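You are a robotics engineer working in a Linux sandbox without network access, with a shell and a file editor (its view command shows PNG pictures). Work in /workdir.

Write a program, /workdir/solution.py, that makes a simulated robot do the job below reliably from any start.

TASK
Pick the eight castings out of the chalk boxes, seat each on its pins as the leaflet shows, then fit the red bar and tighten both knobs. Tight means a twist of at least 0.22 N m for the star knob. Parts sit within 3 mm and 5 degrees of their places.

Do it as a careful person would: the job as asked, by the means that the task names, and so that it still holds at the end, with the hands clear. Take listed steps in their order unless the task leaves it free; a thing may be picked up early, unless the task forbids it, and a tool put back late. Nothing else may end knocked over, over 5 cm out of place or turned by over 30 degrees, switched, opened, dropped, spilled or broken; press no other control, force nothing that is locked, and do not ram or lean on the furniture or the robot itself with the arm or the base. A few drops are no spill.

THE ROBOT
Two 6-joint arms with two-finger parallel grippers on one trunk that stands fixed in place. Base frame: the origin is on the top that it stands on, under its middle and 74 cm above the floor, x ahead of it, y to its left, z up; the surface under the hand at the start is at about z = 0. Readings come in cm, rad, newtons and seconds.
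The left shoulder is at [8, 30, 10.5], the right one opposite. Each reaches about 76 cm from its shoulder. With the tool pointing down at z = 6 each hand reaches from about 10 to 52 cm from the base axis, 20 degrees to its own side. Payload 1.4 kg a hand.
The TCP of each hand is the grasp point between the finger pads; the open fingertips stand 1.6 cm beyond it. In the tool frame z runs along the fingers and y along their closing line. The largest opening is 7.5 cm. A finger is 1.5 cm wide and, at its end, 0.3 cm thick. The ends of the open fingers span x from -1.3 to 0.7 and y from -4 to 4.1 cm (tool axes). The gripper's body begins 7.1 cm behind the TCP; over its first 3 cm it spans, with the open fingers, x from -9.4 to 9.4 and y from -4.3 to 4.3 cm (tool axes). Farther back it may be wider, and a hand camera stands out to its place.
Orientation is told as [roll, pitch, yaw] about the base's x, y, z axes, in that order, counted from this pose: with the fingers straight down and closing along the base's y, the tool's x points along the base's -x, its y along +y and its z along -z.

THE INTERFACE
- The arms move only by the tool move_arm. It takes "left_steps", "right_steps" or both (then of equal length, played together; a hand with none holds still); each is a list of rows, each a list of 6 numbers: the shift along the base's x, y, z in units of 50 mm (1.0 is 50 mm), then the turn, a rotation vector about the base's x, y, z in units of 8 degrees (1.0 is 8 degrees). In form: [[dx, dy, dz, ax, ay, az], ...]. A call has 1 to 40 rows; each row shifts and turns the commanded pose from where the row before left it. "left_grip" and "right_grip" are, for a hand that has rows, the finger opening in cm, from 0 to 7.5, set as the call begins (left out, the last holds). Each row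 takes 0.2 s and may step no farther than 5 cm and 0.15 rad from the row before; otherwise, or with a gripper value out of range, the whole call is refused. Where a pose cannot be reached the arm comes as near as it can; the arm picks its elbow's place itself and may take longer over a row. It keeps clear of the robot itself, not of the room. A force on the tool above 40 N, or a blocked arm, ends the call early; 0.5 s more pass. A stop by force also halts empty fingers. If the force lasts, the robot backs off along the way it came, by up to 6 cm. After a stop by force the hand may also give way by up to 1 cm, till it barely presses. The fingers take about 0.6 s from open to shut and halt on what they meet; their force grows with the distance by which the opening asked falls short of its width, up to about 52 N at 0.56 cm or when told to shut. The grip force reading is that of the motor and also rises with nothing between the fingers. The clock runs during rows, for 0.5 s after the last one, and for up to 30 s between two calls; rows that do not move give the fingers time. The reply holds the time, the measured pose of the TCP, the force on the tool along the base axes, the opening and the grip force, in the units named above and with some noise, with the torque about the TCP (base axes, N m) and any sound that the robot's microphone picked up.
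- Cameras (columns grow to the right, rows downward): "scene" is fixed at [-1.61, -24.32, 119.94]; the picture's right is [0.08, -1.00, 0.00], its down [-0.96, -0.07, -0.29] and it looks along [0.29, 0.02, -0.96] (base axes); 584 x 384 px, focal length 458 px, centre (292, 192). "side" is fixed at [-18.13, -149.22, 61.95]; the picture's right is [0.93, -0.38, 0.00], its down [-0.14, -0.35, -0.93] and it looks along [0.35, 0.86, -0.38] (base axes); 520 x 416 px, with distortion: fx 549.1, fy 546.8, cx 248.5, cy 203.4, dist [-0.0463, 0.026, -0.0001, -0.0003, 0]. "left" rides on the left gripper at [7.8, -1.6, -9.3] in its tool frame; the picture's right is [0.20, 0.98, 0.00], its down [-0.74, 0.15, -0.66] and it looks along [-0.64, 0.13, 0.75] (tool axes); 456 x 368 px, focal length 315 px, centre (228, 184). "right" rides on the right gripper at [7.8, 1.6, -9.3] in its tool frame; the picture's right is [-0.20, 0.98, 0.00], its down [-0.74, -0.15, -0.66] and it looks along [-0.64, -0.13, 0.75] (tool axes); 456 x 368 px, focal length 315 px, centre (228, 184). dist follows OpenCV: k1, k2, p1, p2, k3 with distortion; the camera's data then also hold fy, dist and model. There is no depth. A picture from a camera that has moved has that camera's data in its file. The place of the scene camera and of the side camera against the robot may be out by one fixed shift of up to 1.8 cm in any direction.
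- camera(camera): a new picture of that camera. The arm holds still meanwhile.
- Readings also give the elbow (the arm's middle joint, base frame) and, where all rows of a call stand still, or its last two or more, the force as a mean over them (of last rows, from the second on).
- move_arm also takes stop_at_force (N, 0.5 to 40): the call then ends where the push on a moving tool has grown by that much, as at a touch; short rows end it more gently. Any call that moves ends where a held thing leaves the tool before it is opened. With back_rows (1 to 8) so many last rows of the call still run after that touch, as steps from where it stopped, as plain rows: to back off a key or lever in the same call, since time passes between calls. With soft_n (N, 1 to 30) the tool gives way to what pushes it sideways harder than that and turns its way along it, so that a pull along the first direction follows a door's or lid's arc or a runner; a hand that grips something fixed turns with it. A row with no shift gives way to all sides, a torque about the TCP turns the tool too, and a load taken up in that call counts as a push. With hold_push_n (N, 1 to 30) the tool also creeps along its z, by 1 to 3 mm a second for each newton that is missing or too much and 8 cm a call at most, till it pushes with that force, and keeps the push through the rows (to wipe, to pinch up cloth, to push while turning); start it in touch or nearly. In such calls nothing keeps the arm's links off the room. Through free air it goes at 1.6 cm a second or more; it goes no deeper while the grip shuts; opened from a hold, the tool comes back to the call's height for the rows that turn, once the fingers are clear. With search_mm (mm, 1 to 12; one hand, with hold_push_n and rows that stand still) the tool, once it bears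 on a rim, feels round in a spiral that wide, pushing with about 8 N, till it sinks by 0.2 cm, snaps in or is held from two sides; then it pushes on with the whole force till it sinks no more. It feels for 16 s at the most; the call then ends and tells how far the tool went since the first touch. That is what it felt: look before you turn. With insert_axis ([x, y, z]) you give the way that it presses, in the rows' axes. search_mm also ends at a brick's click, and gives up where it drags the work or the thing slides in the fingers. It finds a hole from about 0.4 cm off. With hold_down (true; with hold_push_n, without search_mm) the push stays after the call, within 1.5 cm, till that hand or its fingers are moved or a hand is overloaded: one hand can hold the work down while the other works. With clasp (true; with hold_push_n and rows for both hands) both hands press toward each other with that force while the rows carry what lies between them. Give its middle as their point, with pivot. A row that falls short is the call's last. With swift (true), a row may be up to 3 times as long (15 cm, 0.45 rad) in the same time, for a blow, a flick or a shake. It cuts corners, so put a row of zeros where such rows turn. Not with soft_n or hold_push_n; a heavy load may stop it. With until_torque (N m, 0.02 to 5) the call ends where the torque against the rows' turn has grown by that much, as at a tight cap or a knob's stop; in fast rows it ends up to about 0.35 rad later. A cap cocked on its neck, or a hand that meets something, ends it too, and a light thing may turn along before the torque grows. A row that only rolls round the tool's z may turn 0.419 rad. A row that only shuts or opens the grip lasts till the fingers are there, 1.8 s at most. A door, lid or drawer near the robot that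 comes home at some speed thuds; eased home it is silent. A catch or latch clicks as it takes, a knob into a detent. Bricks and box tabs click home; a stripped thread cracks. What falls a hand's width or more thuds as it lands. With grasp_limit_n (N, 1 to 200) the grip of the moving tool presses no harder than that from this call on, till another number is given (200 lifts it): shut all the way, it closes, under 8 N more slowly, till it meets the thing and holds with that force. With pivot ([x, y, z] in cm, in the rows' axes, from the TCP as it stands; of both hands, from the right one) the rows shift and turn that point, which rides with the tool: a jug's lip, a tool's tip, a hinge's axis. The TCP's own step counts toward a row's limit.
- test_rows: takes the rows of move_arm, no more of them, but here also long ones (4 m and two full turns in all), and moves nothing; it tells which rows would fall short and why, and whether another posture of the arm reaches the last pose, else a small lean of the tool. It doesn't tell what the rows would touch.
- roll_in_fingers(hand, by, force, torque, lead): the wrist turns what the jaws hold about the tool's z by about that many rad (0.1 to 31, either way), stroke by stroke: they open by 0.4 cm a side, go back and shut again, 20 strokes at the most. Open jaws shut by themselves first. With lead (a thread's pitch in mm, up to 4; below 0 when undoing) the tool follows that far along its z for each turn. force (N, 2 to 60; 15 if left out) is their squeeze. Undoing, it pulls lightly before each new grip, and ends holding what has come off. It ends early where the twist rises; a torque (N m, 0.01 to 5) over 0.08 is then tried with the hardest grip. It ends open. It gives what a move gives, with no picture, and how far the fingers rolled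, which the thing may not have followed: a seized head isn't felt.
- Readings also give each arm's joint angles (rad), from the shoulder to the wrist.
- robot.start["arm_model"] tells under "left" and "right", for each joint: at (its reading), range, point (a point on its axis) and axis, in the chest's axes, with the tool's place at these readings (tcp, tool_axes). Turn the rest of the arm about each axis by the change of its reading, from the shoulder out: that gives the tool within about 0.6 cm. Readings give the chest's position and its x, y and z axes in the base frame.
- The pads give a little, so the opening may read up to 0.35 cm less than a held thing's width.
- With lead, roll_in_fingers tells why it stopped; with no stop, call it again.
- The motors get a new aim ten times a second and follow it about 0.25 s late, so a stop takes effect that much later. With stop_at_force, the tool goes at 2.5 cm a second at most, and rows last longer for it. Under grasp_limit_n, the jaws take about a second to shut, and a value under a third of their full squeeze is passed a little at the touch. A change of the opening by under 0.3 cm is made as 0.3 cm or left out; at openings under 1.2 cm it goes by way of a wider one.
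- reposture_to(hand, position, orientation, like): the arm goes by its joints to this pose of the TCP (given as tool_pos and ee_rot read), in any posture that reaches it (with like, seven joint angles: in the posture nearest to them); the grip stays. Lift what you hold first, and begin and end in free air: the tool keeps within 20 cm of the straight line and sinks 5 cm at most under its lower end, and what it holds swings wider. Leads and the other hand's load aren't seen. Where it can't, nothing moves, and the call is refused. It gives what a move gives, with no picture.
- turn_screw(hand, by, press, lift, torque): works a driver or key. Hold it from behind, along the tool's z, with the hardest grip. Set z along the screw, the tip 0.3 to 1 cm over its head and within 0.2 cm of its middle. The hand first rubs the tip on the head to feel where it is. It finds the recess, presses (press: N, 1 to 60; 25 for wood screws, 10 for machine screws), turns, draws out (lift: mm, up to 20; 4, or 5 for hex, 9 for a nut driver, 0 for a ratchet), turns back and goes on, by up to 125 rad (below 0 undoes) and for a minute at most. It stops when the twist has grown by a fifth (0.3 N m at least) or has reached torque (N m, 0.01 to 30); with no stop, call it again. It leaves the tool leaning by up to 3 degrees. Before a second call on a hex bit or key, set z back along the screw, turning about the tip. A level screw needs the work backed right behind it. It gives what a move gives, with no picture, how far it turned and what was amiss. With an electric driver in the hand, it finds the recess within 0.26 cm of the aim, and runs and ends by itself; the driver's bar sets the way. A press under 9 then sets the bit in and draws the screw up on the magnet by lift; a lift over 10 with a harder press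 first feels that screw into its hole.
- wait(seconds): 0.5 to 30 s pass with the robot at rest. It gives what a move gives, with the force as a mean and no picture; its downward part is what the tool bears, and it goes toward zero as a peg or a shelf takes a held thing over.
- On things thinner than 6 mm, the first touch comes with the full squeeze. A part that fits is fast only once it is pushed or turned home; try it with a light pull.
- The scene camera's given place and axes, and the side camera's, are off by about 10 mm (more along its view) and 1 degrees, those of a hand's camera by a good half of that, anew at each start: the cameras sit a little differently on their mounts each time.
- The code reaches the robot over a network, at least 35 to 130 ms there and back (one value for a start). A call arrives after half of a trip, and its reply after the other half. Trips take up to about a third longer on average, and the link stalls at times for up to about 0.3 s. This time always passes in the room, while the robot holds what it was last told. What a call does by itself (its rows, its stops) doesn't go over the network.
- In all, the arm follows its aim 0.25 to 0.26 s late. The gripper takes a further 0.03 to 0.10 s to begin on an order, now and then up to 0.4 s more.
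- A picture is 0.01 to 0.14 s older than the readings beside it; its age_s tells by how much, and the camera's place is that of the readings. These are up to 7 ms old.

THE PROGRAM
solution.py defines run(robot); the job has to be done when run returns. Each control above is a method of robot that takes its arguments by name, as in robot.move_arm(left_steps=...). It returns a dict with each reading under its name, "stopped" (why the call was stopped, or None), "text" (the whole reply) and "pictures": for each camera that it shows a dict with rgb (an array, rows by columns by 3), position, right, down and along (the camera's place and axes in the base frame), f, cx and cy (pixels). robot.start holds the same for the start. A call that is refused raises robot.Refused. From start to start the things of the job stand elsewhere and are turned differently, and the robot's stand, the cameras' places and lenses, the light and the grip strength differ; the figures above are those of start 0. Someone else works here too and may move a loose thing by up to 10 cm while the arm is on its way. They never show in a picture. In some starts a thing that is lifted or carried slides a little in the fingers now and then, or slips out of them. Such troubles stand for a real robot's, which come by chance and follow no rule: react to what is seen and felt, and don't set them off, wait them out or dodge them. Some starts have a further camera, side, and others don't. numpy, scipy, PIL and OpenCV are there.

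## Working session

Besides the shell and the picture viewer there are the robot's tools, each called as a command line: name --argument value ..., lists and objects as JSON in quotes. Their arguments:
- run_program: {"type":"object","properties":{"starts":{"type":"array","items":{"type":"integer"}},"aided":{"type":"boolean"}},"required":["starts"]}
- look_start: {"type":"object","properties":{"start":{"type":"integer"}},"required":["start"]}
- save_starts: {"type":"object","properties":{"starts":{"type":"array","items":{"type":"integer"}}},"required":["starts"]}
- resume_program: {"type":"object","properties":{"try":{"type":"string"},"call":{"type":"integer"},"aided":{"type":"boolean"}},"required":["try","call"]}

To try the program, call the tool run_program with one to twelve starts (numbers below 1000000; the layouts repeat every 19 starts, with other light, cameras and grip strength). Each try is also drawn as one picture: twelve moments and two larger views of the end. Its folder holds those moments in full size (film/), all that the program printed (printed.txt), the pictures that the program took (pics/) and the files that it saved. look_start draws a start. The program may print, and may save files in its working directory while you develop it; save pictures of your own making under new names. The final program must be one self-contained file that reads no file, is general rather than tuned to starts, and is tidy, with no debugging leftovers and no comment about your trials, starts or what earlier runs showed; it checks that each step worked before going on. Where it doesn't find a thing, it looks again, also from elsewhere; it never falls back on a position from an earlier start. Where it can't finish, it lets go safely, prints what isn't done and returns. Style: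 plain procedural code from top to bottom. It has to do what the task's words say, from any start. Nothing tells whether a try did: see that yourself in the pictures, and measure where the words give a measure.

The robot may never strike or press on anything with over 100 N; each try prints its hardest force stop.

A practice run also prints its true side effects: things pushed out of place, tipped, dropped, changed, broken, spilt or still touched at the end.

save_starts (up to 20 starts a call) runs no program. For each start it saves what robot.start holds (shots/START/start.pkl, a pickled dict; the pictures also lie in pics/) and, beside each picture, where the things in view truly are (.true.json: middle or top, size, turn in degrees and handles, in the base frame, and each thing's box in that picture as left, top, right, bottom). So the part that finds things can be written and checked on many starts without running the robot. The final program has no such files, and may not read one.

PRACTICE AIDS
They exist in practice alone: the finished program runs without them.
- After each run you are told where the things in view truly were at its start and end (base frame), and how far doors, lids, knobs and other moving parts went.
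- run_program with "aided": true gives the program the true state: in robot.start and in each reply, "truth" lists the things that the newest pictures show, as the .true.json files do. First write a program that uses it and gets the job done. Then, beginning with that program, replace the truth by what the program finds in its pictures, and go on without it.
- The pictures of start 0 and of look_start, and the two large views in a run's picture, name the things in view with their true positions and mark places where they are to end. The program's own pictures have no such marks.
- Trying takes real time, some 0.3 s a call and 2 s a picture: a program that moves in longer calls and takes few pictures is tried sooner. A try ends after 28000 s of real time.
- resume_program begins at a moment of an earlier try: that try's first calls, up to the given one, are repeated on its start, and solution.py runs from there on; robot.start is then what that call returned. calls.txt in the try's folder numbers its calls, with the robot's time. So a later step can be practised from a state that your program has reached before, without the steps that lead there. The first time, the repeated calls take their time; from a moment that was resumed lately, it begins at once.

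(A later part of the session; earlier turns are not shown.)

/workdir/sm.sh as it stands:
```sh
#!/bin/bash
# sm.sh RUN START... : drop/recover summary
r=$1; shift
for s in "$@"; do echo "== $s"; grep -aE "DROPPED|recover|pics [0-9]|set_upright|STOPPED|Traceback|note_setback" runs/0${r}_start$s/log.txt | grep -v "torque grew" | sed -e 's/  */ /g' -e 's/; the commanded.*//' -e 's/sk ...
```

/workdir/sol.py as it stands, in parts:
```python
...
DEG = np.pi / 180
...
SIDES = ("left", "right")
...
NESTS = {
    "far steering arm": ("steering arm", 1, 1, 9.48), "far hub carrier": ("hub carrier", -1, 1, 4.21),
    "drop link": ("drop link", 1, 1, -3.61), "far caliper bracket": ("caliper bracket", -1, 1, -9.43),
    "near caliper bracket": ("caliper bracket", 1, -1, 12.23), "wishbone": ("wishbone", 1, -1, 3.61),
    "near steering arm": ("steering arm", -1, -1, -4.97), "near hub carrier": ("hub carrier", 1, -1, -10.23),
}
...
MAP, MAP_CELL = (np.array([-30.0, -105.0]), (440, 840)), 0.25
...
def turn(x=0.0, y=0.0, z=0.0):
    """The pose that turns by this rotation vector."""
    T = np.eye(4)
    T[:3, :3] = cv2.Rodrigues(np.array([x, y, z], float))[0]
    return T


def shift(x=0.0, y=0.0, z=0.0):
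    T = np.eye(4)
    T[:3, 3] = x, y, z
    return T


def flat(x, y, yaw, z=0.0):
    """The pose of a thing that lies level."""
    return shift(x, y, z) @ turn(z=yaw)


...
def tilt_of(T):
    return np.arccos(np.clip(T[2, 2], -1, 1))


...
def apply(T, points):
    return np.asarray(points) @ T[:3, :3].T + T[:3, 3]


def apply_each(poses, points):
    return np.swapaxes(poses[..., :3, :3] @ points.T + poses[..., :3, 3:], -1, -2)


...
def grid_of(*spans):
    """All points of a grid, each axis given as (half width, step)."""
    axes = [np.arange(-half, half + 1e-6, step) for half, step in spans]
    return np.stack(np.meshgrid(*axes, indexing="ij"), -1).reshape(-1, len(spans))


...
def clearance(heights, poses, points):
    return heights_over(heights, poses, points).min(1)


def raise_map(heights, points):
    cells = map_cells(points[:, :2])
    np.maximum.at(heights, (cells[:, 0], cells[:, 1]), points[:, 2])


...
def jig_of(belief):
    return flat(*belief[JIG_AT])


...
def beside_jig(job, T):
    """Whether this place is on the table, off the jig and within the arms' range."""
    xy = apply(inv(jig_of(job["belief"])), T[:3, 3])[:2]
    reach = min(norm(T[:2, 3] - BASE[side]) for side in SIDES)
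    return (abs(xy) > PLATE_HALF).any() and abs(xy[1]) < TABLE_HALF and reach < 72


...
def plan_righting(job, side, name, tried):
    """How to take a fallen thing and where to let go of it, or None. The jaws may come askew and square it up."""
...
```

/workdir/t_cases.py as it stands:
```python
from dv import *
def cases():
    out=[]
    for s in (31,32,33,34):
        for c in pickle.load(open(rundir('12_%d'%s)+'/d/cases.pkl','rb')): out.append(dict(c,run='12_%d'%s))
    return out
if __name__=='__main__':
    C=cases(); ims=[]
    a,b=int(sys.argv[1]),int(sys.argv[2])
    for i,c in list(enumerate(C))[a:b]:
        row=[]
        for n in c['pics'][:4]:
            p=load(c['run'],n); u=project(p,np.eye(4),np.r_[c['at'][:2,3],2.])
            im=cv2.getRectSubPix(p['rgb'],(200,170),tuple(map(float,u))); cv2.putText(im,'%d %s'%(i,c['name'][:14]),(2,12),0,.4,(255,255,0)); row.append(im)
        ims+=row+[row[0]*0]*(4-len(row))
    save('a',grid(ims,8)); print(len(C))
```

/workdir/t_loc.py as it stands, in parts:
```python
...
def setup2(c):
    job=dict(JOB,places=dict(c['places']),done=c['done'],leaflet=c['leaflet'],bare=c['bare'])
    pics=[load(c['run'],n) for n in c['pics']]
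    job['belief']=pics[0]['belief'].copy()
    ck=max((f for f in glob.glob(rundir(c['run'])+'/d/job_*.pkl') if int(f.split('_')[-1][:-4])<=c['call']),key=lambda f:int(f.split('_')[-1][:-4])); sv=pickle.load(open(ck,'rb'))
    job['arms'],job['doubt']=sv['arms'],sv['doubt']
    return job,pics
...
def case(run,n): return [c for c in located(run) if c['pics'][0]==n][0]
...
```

View /workdir/v/b.png

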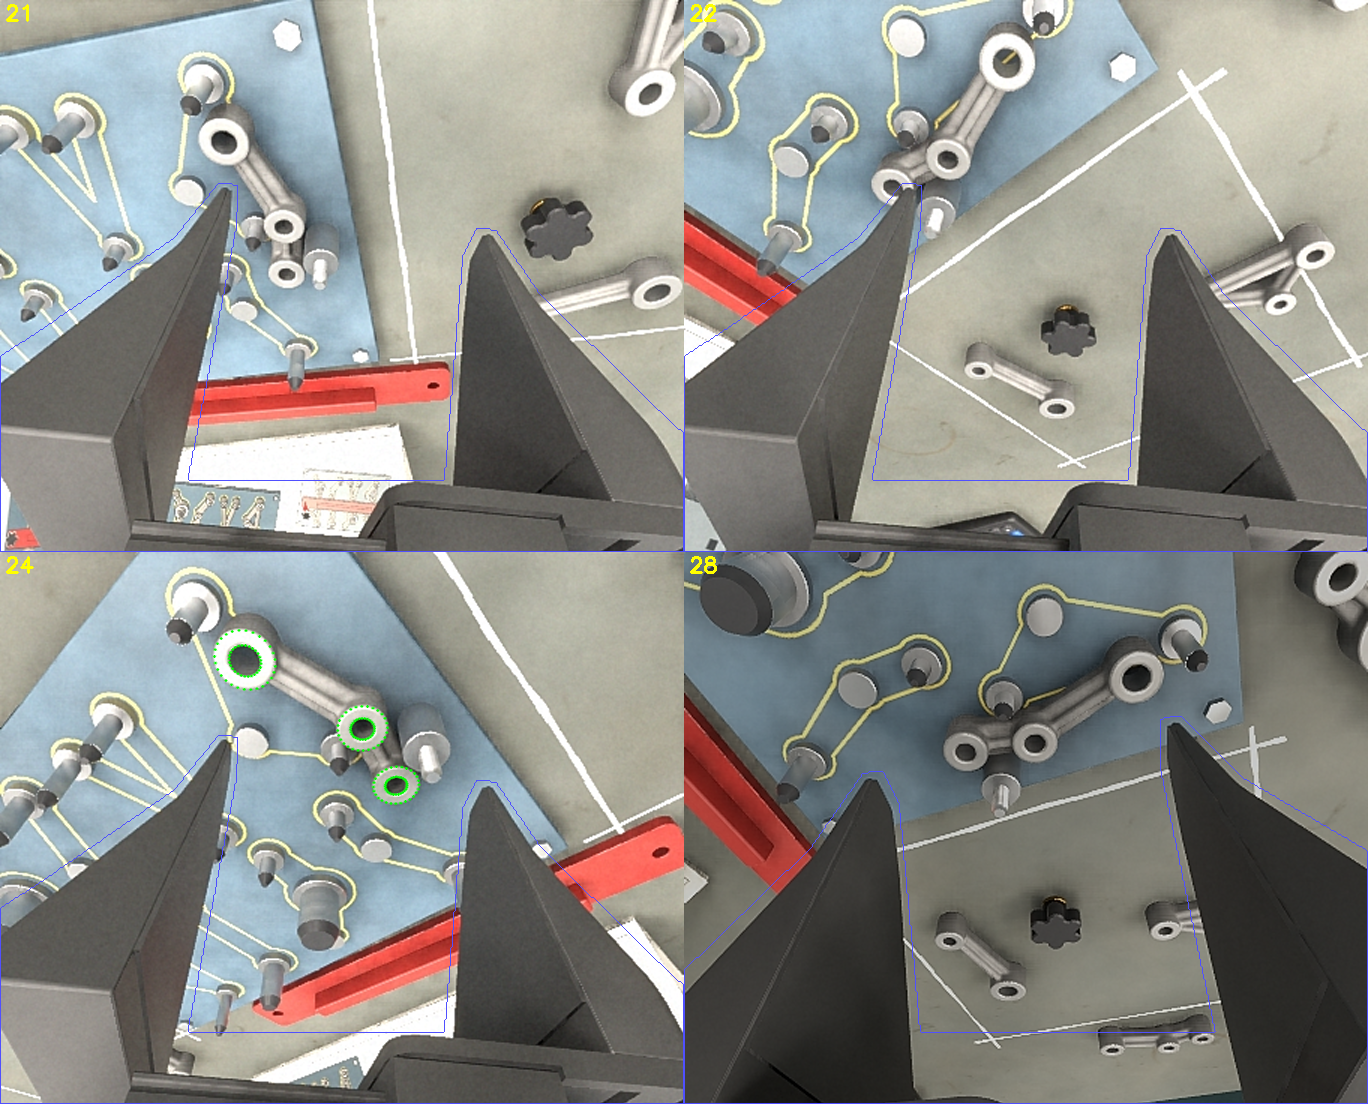

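View /workdir/v/c.png

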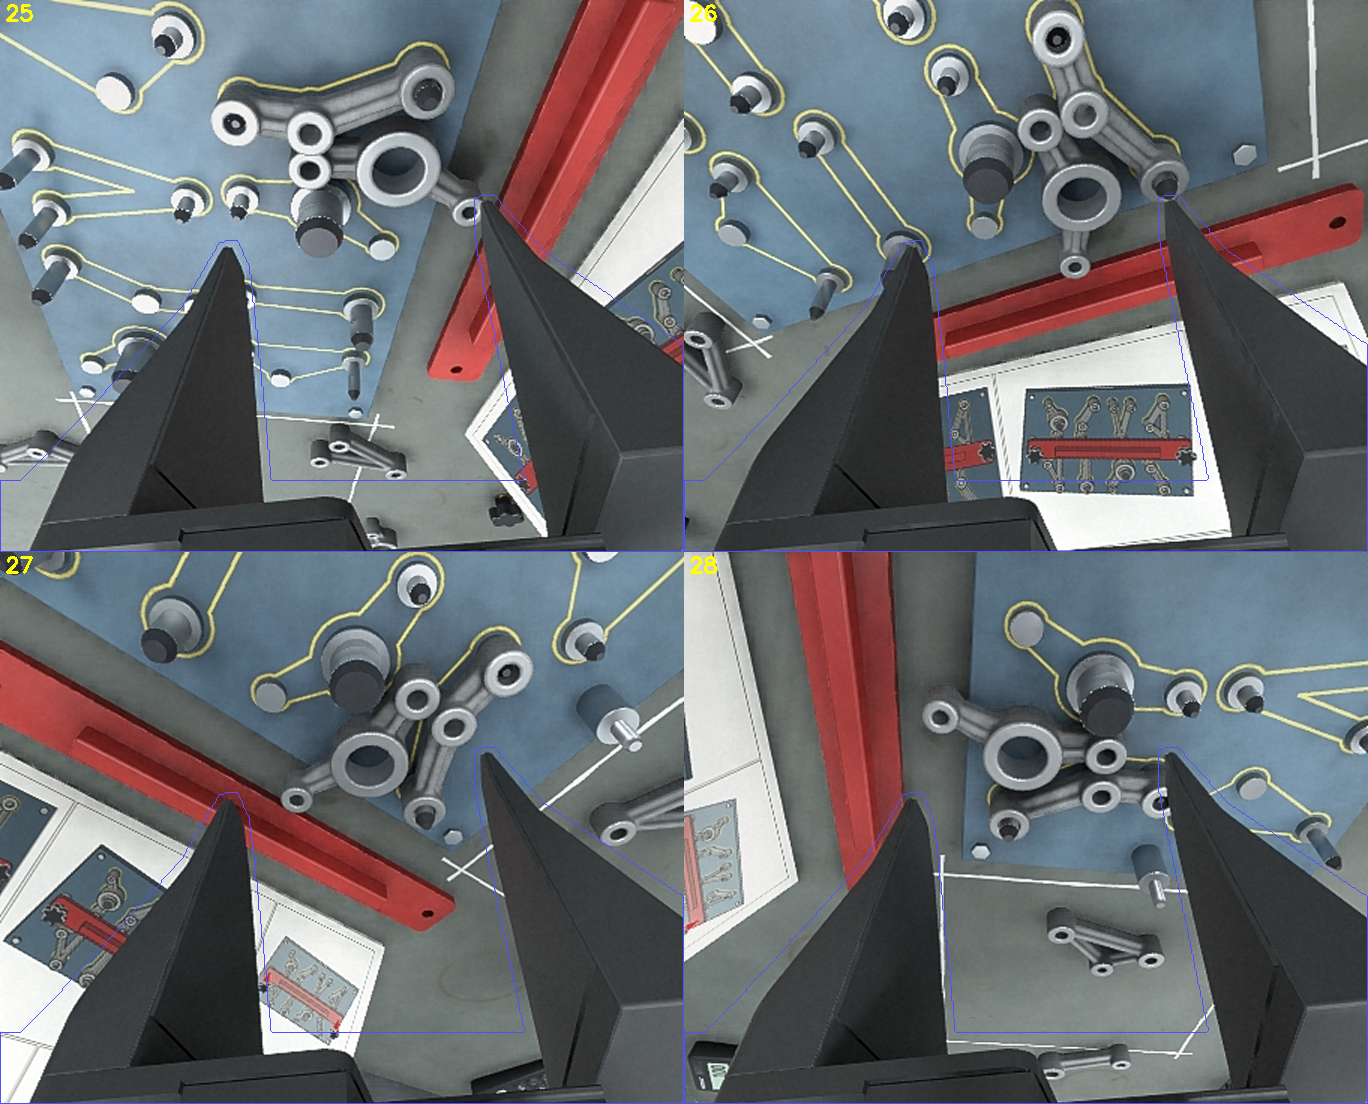

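View /workdir/v/a.png

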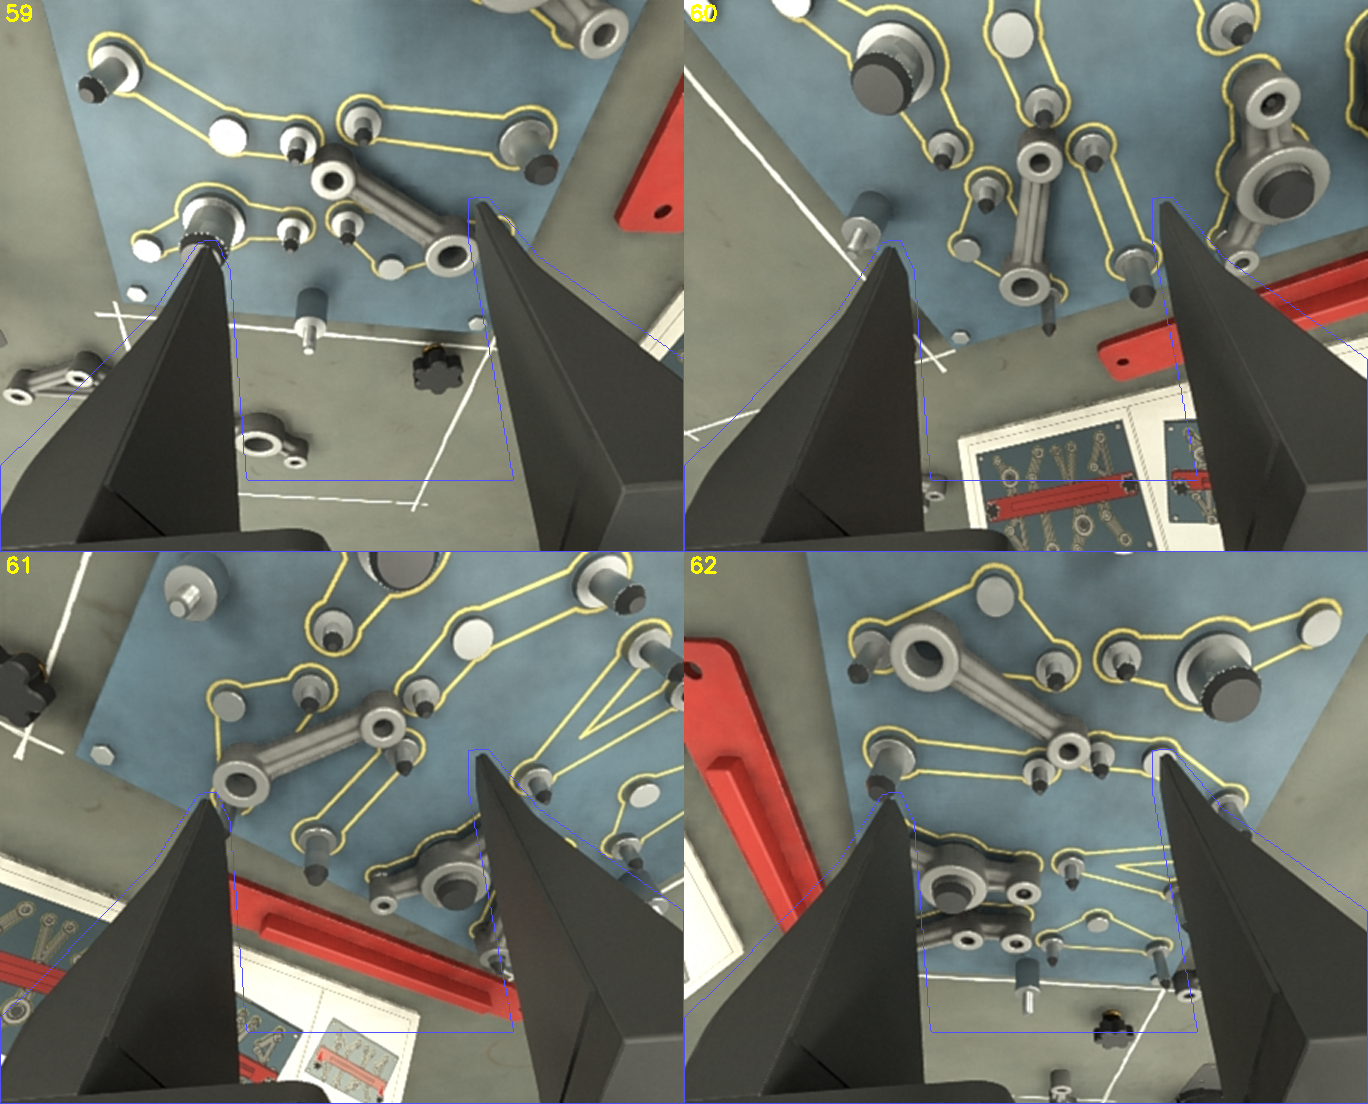

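```bash
cd /workdir && for d in runs/01[2-9]_start*; do s=${d##*start}; if [ $s -ge 100 ] && [ $s -lt 200 ]; then continue; fi; [ -f $d/log.txt ] || continue; grep -a -A40 "held thing left" $d/log.txt | grep -aE "held thing left|recover [a-z]|pics [0-9]" | head -6 | sed -e 's/  */ /g' | cut -c1-130 | sed "s|^|${d#runs/} |"; done | head -100
```

```text
012_start23  200 401.2 STOPPED stopped in row 8 (right hand): the held thing left the tool; the commanded pose is now the measured one
012_start23  200 401.2 TEXT stopped in row 8 (right hand): the held thing left the tool; the commanded pose is now the measured one
012_start26  39 106.5 STOPPED stopped in row 7 (right hand): the held thing left the tool; the commanded pose is now the measured one
012_start26  39 106.5 TEXT stopped in row 7 (right hand): the held thing left the tool; the commanded pose is now the measured one
012_start29  84 194.5 STOPPED stopped in row 8 (right hand): the held thing left the tool; the commanded pose is now the measured one
012_start29  84 194.5 TEXT stopped in row 8 (right hand): the held thing left the tool; the commanded pose is now the measured one
012_start29  287 552.2 STOPPED stopped in row 7 (right hand): the held thing left the tool; the commanded pose is now the measured one
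012_start29  287 552.2 TEXT stopped in row 7 (right hand): the held thing left the tool; the commanded pose is now the measured one
012_start31  228 488.2 STOPPED stopped in row 7 (left hand): the held thing left the tool; the commanded pose is now the measured one
012_start31  228 488.2 TEXT stopped in row 7 (left hand): the held thing left the tool; the commanded pose is now the measured one
012_start32  177 394.1 STOPPED stopped in row 7 (right hand): the held thing left the tool; the commanded pose is now the measured one
012_start32  177 394.1 TEXT stopped in row 7 (right hand): the held thing left the tool; the commanded pose is now the measured one
012_start34  42 115.2 STOPPED stopped in row 8 (right hand): the held thing left the tool; the commanded pose is now the measured one
012_start34  42 115.2 TEXT stopped in row 8 (right hand): the held thing left the tool; the commanded pose is now the measured one
015_start210  101 261.5 STOPPED stopped in row 21 (right hand): the held thing left the tool; the commanded pose is now the measured one
015_start210  101 261.5 TEXT stopped in row 21 (right hand): the held thing left the tool; the commanded pose is now the measured one
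015_start210  114 281.8 pics 31 found True [ 37. -28.3 4.19] 22 TRUE [37.6, -28.2, 4.4] y-93 t23
015_start210  153 368.7 STOPPED stopped in row 7 (right hand): the held thing left the tool; the commanded pose is now the measured one
015_start210  153 368.7 TEXT stopped in row 7 (right hand): the held thing left the tool; the commanded pose is now the measured one
015_start210  167 389.0 pics 48 found True [ 37.2 -28.68 2.54] 5 TRUE [37.7, -28.6, 2.8] y-91 t0
015_start221  332 646.5 STOPPED stopped in row 9 (left hand): the held thing left the tool; the commanded pose is now the measured one
015_start221  332 646.5 TEXT stopped in row 9 (left hand): the held thing left the tool; the commanded pose is now the measured one
015_start221  345 669.6 pics 94 found True [47.4 21.67 1.59] 8 TRUE [47.5, 22.2, 2.0] y-103 t8
015_start224  458 1013.1 STOPPED stopped in row 10 (right hand): the held thing left the tool; the commanded pose is now the measured one
015_start224  458 1013.1 TEXT stopped in row 10 (right hand): the held thing left the tool; the commanded pose is now the measured one
015_start224  471 1033.7 pics 113 found True [ 49.37 -26.28 1.13] 179 TRUE [32.0, 10.8, 6.0] y-74 t0 [48.5, -27.2, 1.4] y163 t180
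015_start224  479 1060.5 pics 117 found True [ 49.39 -26.34 1.11] 179 TRUE [32.0, 10.8, 6.0] y-74 t0 [48.5, -27.2, 1.4] y163 t180
015_start226  231 476.8 STOPPED stopped in row 29 (left hand): the held thing left the tool; the commanded pose is now the measured one
015_start226  231 476.8 TEXT stopped in row 29 (left hand): the held thing left the tool; the commanded pose is now the measured one
015_start226  244 497.6 pics 63 found True [36.18 30.09 2.06] 90 TRUE [37.1, 29.8, 2.1] y164 t90
015_start226  252 522.3 pics 67 found True [36.14 30.12 1.91] 88 TRUE [37.1, 29.8, 2.1] y164 t90
015_start226  378 752.4 STOPPED stopped in row 8 (left hand): the held thing left the tool; the commanded pose is now the measured one
015_start226  378 752.4 TEXT stopped in row 8 (left hand): the held thing left the tool; the commanded pose is now the measured one
018_start230  265 539.1 STOPPED stopped in row 6 (right hand): the held thing left the tool; the commanded pose is now the measured one
018_start230  265 539.1 TEXT stopped in row 6 (right hand): the held thing left the tool; the commanded pose is now the measured one
018_start230  280 577.1 pics 73 found True [16.22 11.91 1.02] 1 TRUE [16.4, 11.3, 1.0] y61 t0
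018_start230  341 686.3 STOPPED stopped in row 6 (right hand): the held thing left the tool; the commanded pose is now the measured one
018_start230  341 686.3 TEXT stopped in row 6 (right hand): the held thing left the tool; the commanded pose is now the measured one
018_start230  354 704.1 pics 92 found True [ 48.74 -31.36 0.9 ] 2 TRUE [48.4, -32.1, 1.2] y-90 t0
018_start236  214 451.6 STOPPED stopped in row 1 (right hand): the held thing left the tool; the commanded pose is now the measured one
018_start236  214 451.6 TEXT stopped in row 1 (right hand): the held thing left the tool; the commanded pose is now the measured one
018_start237  194 394.3 STOPPED stopped in row 7 (left hand): the held thing left the tool; the commanded pose is now the measured one
018_start237  194 394.3 TEXT stopped in row 7 (left hand): the held thing left the tool; the commanded pose is now the measured one
018_start237  207 415.0 pics 55 found True [14.03 7.27 0.85] 1 TRUE [14.2, 6.9, 1.0] y46 t0
018_start239  39 133.8 STOPPED stopped in row 8 (right hand): the held thing left the tool; the commanded pose is now the measured one
018_start239  39 133.8 TEXT stopped in row 8 (right hand): the held thing left the tool; the commanded pose is now the measured one
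018_start239  53 161.1 pics 15 found True [ 39.81 -25.49 0.71] 0 TRUE [38.9, -26.4, 1.0] y-27 t0
018_start239  350 721.2 STOPPED stopped in row 8 (left hand): the held thing left the tool; the commanded pose is now the measured one
018_start239  350 721.2 TEXT stopped in row 8 (left hand): the held thing left the tool; the commanded pose is now the measured one
018_start239  363 742.0 pics 90 found True [47.45 47.87 0.8 ] 3 TRUE [48.3, 47.0, 1.0] y-28 t0
018_start242  81 214.7 STOPPED stopped in row 6 (right hand): the held thing left the tool; the commanded pose is now the measured one
018_start242  81 214.7 TEXT stopped in row 6 (right hand): the held thing left the tool; the commanded pose is now the measured one
018_start242  94 233.4 pics 25 found True [27.13 -3.75 1.13] 0 TRUE [27.5, -3.4, 1.0] y-105 t0
019_start250  98 242.9 STOPPED stopped in row 8 (left hand): the held thing left the tool; the commanded pose is now the measured one
019_start250  98 242.9 TEXT stopped in row 8 (left hand): the held thing left the tool; the commanded pose is now the measured one
019_start250  111 265.6 pics 30 found True [ 9.89 11.64 0.99] 0 TRUE [10.3, 11.2, 1.0] y-143 t0
019_start250  268 551.3 STOPPED stopped in row 7 (right hand): the held thing left the tool; the commanded pose is now the measured one
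019_start250  268 551.3 TEXT stopped in row 7 (right hand): the held thing left the tool; the commanded pose is now the measured one
019_start250  285 583.8 pics 77 found True [26.21 14.01 2.62] 1 TRUE [26.6, 13.6, 2.8] y90 t0
019_start252  131 281.6 STOPPED stopped in row 13 (left hand): the held thing left the tool; the commanded pose is now the measured one
019_start252  131 281.6 TEXT stopped in row 13 (left hand): the held thing left the tool; the commanded pose is now the measured one
019_start252  144 301.1 pics 41 found True [30.04 48.4 0.97] 0 TRUE [29.8, 48.4, 1.0] y79 t0
019_start258  39 135.9 STOPPED stopped in row 8 (right hand): the held thing left the tool; the commanded pose is now the measured one
019_start258  39 135.9 TEXT stopped in row 8 (right hand): the held thing left the tool; the commanded pose is now the measured one
019_start258  52 158.1 pics 15 found True [ 19.52 -12.62 0.86] 1 TRUE [19.0, -12.9, 1.0] y-174 t0
019_start260  159 359.1 STOPPED stopped in row 11 (right hand): the held thing left the tool; the commanded pose is now the measured one
019_start260  159 359.1 TEXT stopped in row 11 (right hand): the held thing left the tool; the commanded pose is now the measured one
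019_start260  172 379.9 pics 46 found True [ 35.32 -11.12 0.97] 0 TRUE [35.2, -9.4, 1.0] y-90 t0
019_start260  296 613.8 STOPPED stopped in row 8 (right hand): the held thing left the tool; the commanded pose is now the measured one
019_start260  296 613.8 TEXT stopped in row 8 (right hand): the held thing left the tool; the commanded pose is now the measured one
019_start260  309 632.1 pics 82 found True [ 25.16 -32.95 0.53] 0 TRUE [26.2, -31.8, 1.0] y-59 t0
019_start262  37 128.7 STOPPED stopped in row 10 (right hand): the held thing left the tool; the commanded pose is now the measured one
019_start262  37 128.7 TEXT stopped in row 10 (right hand): the held thing left the tool; the commanded pose is now the measured one
019_start262  50 147.8 pics 15 found True [ 42.77 -27.72 1.07] 178 TRUE [42.1, -28.3, 1.0] y71 t180
019_start262  59 177.9 pics 19 found True [ 42.93 -27.68 0.88] 179 TRUE [42.1, -28.3, 1.0] y71 t180
019_start262  232 518.6 STOPPED stopped in row 6 (left hand): the held thing left the tool; the commanded pose is now the measured one
019_start262  232 518.6 TEXT stopped in row 6 (left hand): the held thing left the tool; the commanded pose is now the measured one
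```

```bash
cd /workdir && N=80 ./sm.sh 20 117 | tail -42 | cut -c1-170; cat t_loc.py | head -40
```

```text
 435 1040.8 pics 121 found True [36.39 48.11 0.77] 0 TRUE [36.3, 47.7, 1.0] y-140 t0
 449 1077.3 DROPPED drop link jig <35.22 7.67 7.78 yaw 13.8 tilt 19.4>
 449 1077.3 recover drop link <35.22 7.67 0.00 yaw 13.8 tilt 0.0> 18.00
 457 1092.8 pics 128 found True [35.79 10.27 2.18] 176 TRUE [36.1, 10.0, 2.2] y98 t180
 458 1092.8 set_upright drop link {side=left grip=<-0.06 0.00 -0.27 yaw 180.0 tilt 15.0> sk0.0,0.0 width=1.65 cost=35.40 stand=<39.49 35.84 2.09 yaw -157.0 tilt 3.8>}
 481 1143.8 pics 134 found True [39.61 35.85 0.86] 178 TRUE [39.6, 35.6, 1.0] y113 t180
 482 1143.8 set_upright drop link {side=left grip=<4.00 -0.00 -0.30 yaw 155.0 tilt 0.0> sk0.0,0.0 width=3.00 cost=32.92 stand=<40.23 36.49 2.08 yaw 67.7 tilt 1.9>}
 505 1194.5 pics 140 found True [40.04 36.33 0.68] 177 TRUE [40.1, 36.1, 1.0] y-21 t180
 506 1194.5 set_upright drop link {side=left grip=<0.20 -0.01 -0.30 yaw 0.0 tilt 0.0> sk0.0,0.0 width=1.63 cost=31.35 stand=<39.76 36.47 2.08 yaw 113.5 tilt 2.6>}
 528 1244.6 pics 146 found True [39.48 36.63 0.66] 178 TRUE [39.5, 36.4, 1.0] y1 t180
 529 1244.6 set_upright drop link {side=left grip=<3.97 0.05 -0.30 yaw 25.0 tilt 0.0> sk0.0,0.0 width=3.11 cost=32.79 stand=<40.35 42.39 2.07 yaw 46.0 tilt 1.5>}
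 550 1289.7 pics 152 found True [41.19 41.41 1.07] 88 TRUE [41.3, 41.1, 1.3] y-137 t90
 551 1289.7 set_upright drop link {side=left grip=<-3.74 0.97 1.00 yaw -15.0 tilt 90.0> sk0.0,0.0 width=2.00 cost=7.25 stand=<39.66 41.21 1.82 yaw 105.0 tilt 46.0>}
 573 1343.8 pics 158 found True [39.7 41.45 0.79] 1 TRUE [39.7, 41.1, 1.0] y32 t0
 630 1456.2 DROPPED far caliper bracket table <27.83 -32.60 8.14 yaw -134.2 tilt 79.1>
 630 1456.2 recover far caliper bracket <27.83 -32.60 0.00 yaw -134.2 tilt 0.0> 18.00
 638 1470.6 pics 176 found True [ 28.38 -27.79 0.79] 0 TRUE [28.9, -28.0, 1.0] y-180 t0
 701 1593.8 DROPPED near caliper bracket table <19.17 -20.80 9.00 yaw 104.9 tilt 64.8>
 701 1593.8 recover near caliper bracket <19.17 -20.80 0.00 yaw 104.9 tilt 0.0> 18.00
 710 1616.2 pics 195 found True [ 22.64 -26.77 1.01] 3 TRUE [23.2, -26.9, 1.0] y1 t0
 726 1663.6 note_setback near caliper bracket {side=left grip=18 spot=None turn=0.00 spare=2.00}
 832 1873.5 STOPPED stopped in row 7 (left hand): the held thing left the tool
 832 1873.5 note_setback near steering arm {side=left grip=14 spot=None turn=0.00 spare=2.00}
 834 1876.6 recover near steering arm <19.70 41.30 0.00 yaw -44.1 tilt 0.0> 18.00
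 845 1895.8 pics 229 found True [19.3 40.94 0.91] 0 TRUE [19.4, 40.5, 1.0] y-123 t0
 945 2073.6 DROPPED left knob jig <29.18 21.99 7.81 yaw 63.5 tilt 13.6>
 945 2073.6 recover left knob <29.18 21.99 0.00 yaw 63.5 tilt 0.0> 18.00
 953 2090.4 pics 259 found False [27.06 21.43 4.73] 57 TRUE [27.5, 20.9, 4.7] y64 t60 [47.1, -7.4, 1.4] y49 t0
 961 2118.7 pics 263 found False [32.76 24.03 2.33] 89 TRUE [27.5, 20.9, 4.7] y64 t60 [47.1, -7.4, 1.4] y49 t0
 969 2144.1 pics 267 found False [31.51 25.43 4.22] 73 TRUE [27.5, 20.9, 4.7] y64 t60 [47.1, -7.4, 1.4] y49 t0
 977 2169.6 pics 271 found False [ 8.71 32.68 1.4 ] 48 TRUE [27.5, 20.9, 4.7] y64 t60 [47.1, -7.4, 1.4] y49 t0
 987 2200.7 pics 275 found False [25.75 18.45 5.27] 114 TRUE [27.5, 20.9, 4.7] y64 t60 [47.1, -7.4, 1.4] y49 t0
 997 2240.2 pics 279 found False [29.47 17.43 4.07] 111 TRUE [27.5, 20.9, 4.7] y64 t60 [47.1, -7.4, 1.4] y49 t0
1005 2265.7 pics 283 found True [46.54 -7.05 1.25] 1 TRUE [27.5, 20.9, 4.7] y64 t60 [47.1, -7.4, 1.4] y49 t0
1122 2593.0 recover right knob <66.40 -43.60 0.00 yaw 0.0 tilt 0.0> 0.00
1130 2604.8 pics 300 found False [ 67.85 -44.24 0.68] 55 TRUE [27.5, 20.9, 4.7] y64 t60 [32.0, 25.8, 6.0] y75 t0
1139 2647.9 recover right knob <-9.40 -4.20 0.00 yaw 0.0 tilt 0.0> 0.00
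1147 2655.7 pics 307 found False [-6.35 1.32 2.29] 120 TRUE [27.5, 20.9, 4.7] y64 t60 [32.0, 25.8, 6.0] y75 t0
1228 2888.3 recover right knob <66.40 -43.80 0.00 yaw 0.0 tilt 0.0> 0.00
1236 2899.8 pics 343 found False [ 67.89 -44.31 0.44] 58 TRUE [27.5, 20.9, 4.7] y64 t60 [32.0, 25.8, 6.0] y75 t0
1244 2936.4 recover right knob <-9.40 -4.20 0.00 yaw 0.0 tilt 0.0> 0.00
1252 2944.1 pics 350 found False [0.04 7.06 1.51] 44 TRUE [27.5, 20.9, 4.7] y64 t60 [32.0, 25.8, 6.0] y75 t0
from t_fall import *
def located(run):
    out=[]
    try: f=open(rundir(run)+'/d/located.pkl','rb')
    except FileNotFoundError: return out
    while True:
        try: out.append(dict(pickle.load(f),run=run))
        except EOFError: return out
def setup2(c):
    job=dict(JOB,places=dict(c['places']),done=c['done'],leaflet=c['leaflet'],bare=c['bare'])
    pics=[load(c['run'],n) for n in c['pics']]
    job['belief']=pics[0]['belief'].copy()
    ck=max((f for f in glob.glob(rundir(c['run'])+'/d/job_*.pkl') if int(f.split('_')[-1][:-4])<=c['call']),key=lambda f:int(f.split('_')[-1][:-4])); sv=pickle.load(open(ck,'rb'))
    job['arms'],job['doubt']=sv['arms'],sv['doubt']
    return job,pics
def true2(c):
    l=[t for t in c['truth'] if t['name']==TN[c['name']]]
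    return min(l,key=lambda t:norm(t['centre'][:2]-c['target'][:2])) if l else None
def case(run,n): return [c for c in located(run) if c['pics'][0]==n][0]
if __name__=='__main__':
    ims=[]
    for a in sys.argv[1:]:
        run,n=a.split(':'); c=case(run,int(n)); job,pics=setup2(c); m=job['models'][c['name']]; tr=true2(c)
        pics=[evidence(job,p,c['name'],c['target']) for p in pics]
        for key in ('rgb','votes'):
            for p in pics:
                im=p['rgb'] if key=='rgb' else np.dstack([((p['votes']+1)*127).astype(np.uint8)]*3)
                ims.append(cv2.getRectSubPix(im,(190,160),tuple(map(float,project(p,np.eye(4),np.array(tr['centre']))))))
    save('a',grid(ims,8))
```

```bash
cd /workdir && cat t_fall.py | head -30; cat > t_onjig.py <<'E'
# coverage of plan_righting for things lying on the jig
import sys,time
from t_loc import *
import sol
def real_cases():
    for run,n in (('20_113',19),('20_114',25),('20_122',59)):
        c=case(run,n); job,pics=setup2(c); job['places'][c['name']]=c['T']; yield run,job,c['name']
def show(job,name):
    plans=[p for p in (plan_righting(job,s,name,[]) for s in SIDES) if p]
    if not plans: return None
    r=min(plans,key=lambda p:p['cost']); g=r['grip']
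    return '%s at %s close %s w %.1f cost %.1f stand %d'%(r['side'],g[:3,3]+.8*g[:3,2],g[:3,1],r['width'],r['cost'],tilt_of(r['stand'])/DEG)
def synth(count,seed=0):
    rng=np.random.default_rng(seed); base=[j for _,j,_ in real_cases()]; names=list(NESTS)+['left knob']
    for i in range(count):
        job=dict(base[i%3]); k=rng.integers(9); name=names[k]; m=job['models'][name]; jig=jig_of(job['belief'])
        done=names[:k]+(['red bar'] if k==8 else [])
        job['places']={n:T for n,T in job['places'].items() if n not in done and n!=name and beside_jig(job,T)}
        job['places'].update({n:jig@job['models'][n]['nest'] for n in done})
        h=np.zeros(MAP[1],np.float32); raise_map(h,apply(jig,job['jig']['relief']))
        for n,T in job['places'].items(): raise_map(h,apply(T,job['models'][n]['relief']))
        kind=rng.choice(['flat','flat','tilt','over'])
        best=None
        for _ in range(400):
            T=jig@m['nest']@flat(rng.normal()*4,rng.normal()*4,rng.normal()*.8)
            if beside_jig(job,T): continue
            if kind=='over': T=T@turn(x=np.pi)
            if kind=='tilt':
                # settle: the tilt that brings the middle lowest
                Ts=np.array([T@turn(x*DEG,y*DEG) for x,y in grid_of((40,8),(24,4))])
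                rise=-clearance(h,Ts,m['relief'][::7]); mid=apply_each(Ts,m['relief'].mean(0)[None])[:,0,2]+rise
                T=shift(z=rise[mid.argmin()])@Ts[mid.argmin()]
                if tilt_of(T)>6*DEG: best=T;break
            else:
                T=shift(z=-clearance(h,T[None],m['relief'][::3])[0])@T
                if apply(T,m['hull'])[:,2].min()<1.3 or k==8: best=T;break
        if best is None: continue
        job['places'][name]=shift(z=-.15)@best
        yield kind,job,name
if __name__=='__main__':
    for run,job,name in real_cases(): print(run,name,show(job,name))
    bad=0;n=0;t=time.time()
    for i,(kind,job,name) in enumerate(synth(int(sys.argv[1]))):
        r=show(job,name); n+=1; bad+=r is None
        if r is None or len(sys.argv)>2: print(i,kind,name,apply(inv(jig_of(job['belief'])),job['places'][name][:3,3]),int(tilt_of(job['places'][name])/DEG),r)
    print('no plan',bad,'of',n,'%.1f s each'%((time.time()-t)/n))
E
timeout 550 python t_onjig.py 60 | cut -c1-160
```

```text
from t_cases import *
import time,t7,re
TN={'far steering arm':'left-hand steering arm','far hub carrier':'right-hand hub carrier','drop link':'drop link','far caliper bracket':'right-hand caliper bracket','near caliper bracket':'left-hand caliper bracket','wishbone':'wishbone','near steering arm':'right-hand steering arm','near hub carrier':'left-hand hub carrier','red bar':'keeper bar','left knob':'star knob','right knob':'star knob'}
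JOB=t7.getjob(sorted(glob.glob('runs/012_start31/d/job_*.pkl'))[0]); JOB['jig']=jig_model(); JOB['body']=body_model()
def setup(c,found={}):
    job=dict(JOB,places=dict(c['places']),done=c['done'],belief=c['belief'],leaflet=c['leaflet'],bare=c['bare'])
    for n,T in found.get(c['run'],{}).items():
        if n!=c['name']: job['places'][n]=T
    pics=[load(c['run'],n) for n in c['pics']]; ck=max((f for f in glob.glob(rundir(c['run'])+'/d/job_*.pkl')),key=lambda f:int(f.split('_')[-1][:-4])); sv=pickle.load(open(ck,'rb'))
    job['arms'],job['doubt']=sv['arms'],sv['doubt']
    return job,pics
def true(c):
    l=[t for t in c['truth'] if t['name']==TN[c['name']]]
    return min(l,key=lambda t:norm(t['centre'][:2]-c['at'][:2,3])) if l else None
def show(p,v,m,T,W=(190,160)):
    im=p['rgb'].copy() if v is None else np.dstack([((v+1)*127).astype(np.uint8)]*3)
    cv2.drawContours(im,cv2.findContours(cover(p,m,T),cv2.RETR_LIST,cv2.CHAIN_APPROX_NONE)[0],-1,(0,255,0),1)
    u=project(p,T,[(0,0,0),(0,0,3)]).astype(int); cv2.line(im,tuple(u[0].tolist()),tuple(u[1].tolist()),(255,0,0),1)
    if m['kind']=='bar': return cv2.resize(im,W,interpolation=cv2.INTER_AREA)
    return cv2.getRectSubPix(im,W,tuple(map(float,u[0])))
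if __name__=='__main__':
    import sol
    sol.EDGE_W=float(os.environ.get('EW',2))
    C=cases(); ims=[]; found={}
    want=list(map(int,sys.argv[1:])) or range(len(C))
    try: found=pickle.load(open('found.pkl','rb'))
    except FileNotFoundError: pass
    for i in want:
        c=C[i]; job,pics=setup(c,{c['run']:{C[j]['name']:T for j,T in found.items() if j<i and C[j]['run']==c['run']}}); t=time.time(); m=job['models'][c['name']]
        pics=[evidence(job,p,c['name'],c['at'][:3,3]) for p in pics]
20_113 far steering arm None
20_114 far hub carrier None
20_122 drop link None
20 flat wishbone [-4.5   3.46 -0.15] 0 None
23 flat near steering arm [-2.64 -1.4  -0.15] 0 None
29 flat far hub carrier [ 4.68 -2.45 -0.15] 0 None
30 flat far hub carrier [ 1.64 -0.3  -0.15] 0 None
38 flat wishbone [-2.62  1.01 -0.15] 0 None
41 flat wishbone [-2.66 -0.87 -0.15] 0 None
49 flat wishbone [-12.41  -6.35  -0.15] 0 None
52 flat far hub carrier [ 1.61 -0.07 -0.15] 0 None
54 flat wishbone [-3.55  1.   -0.15] 0 None
55 flat drop link [  6.6  -11.68  -0.15] 0 None
no plan 10 of 60 1.5 s each
```

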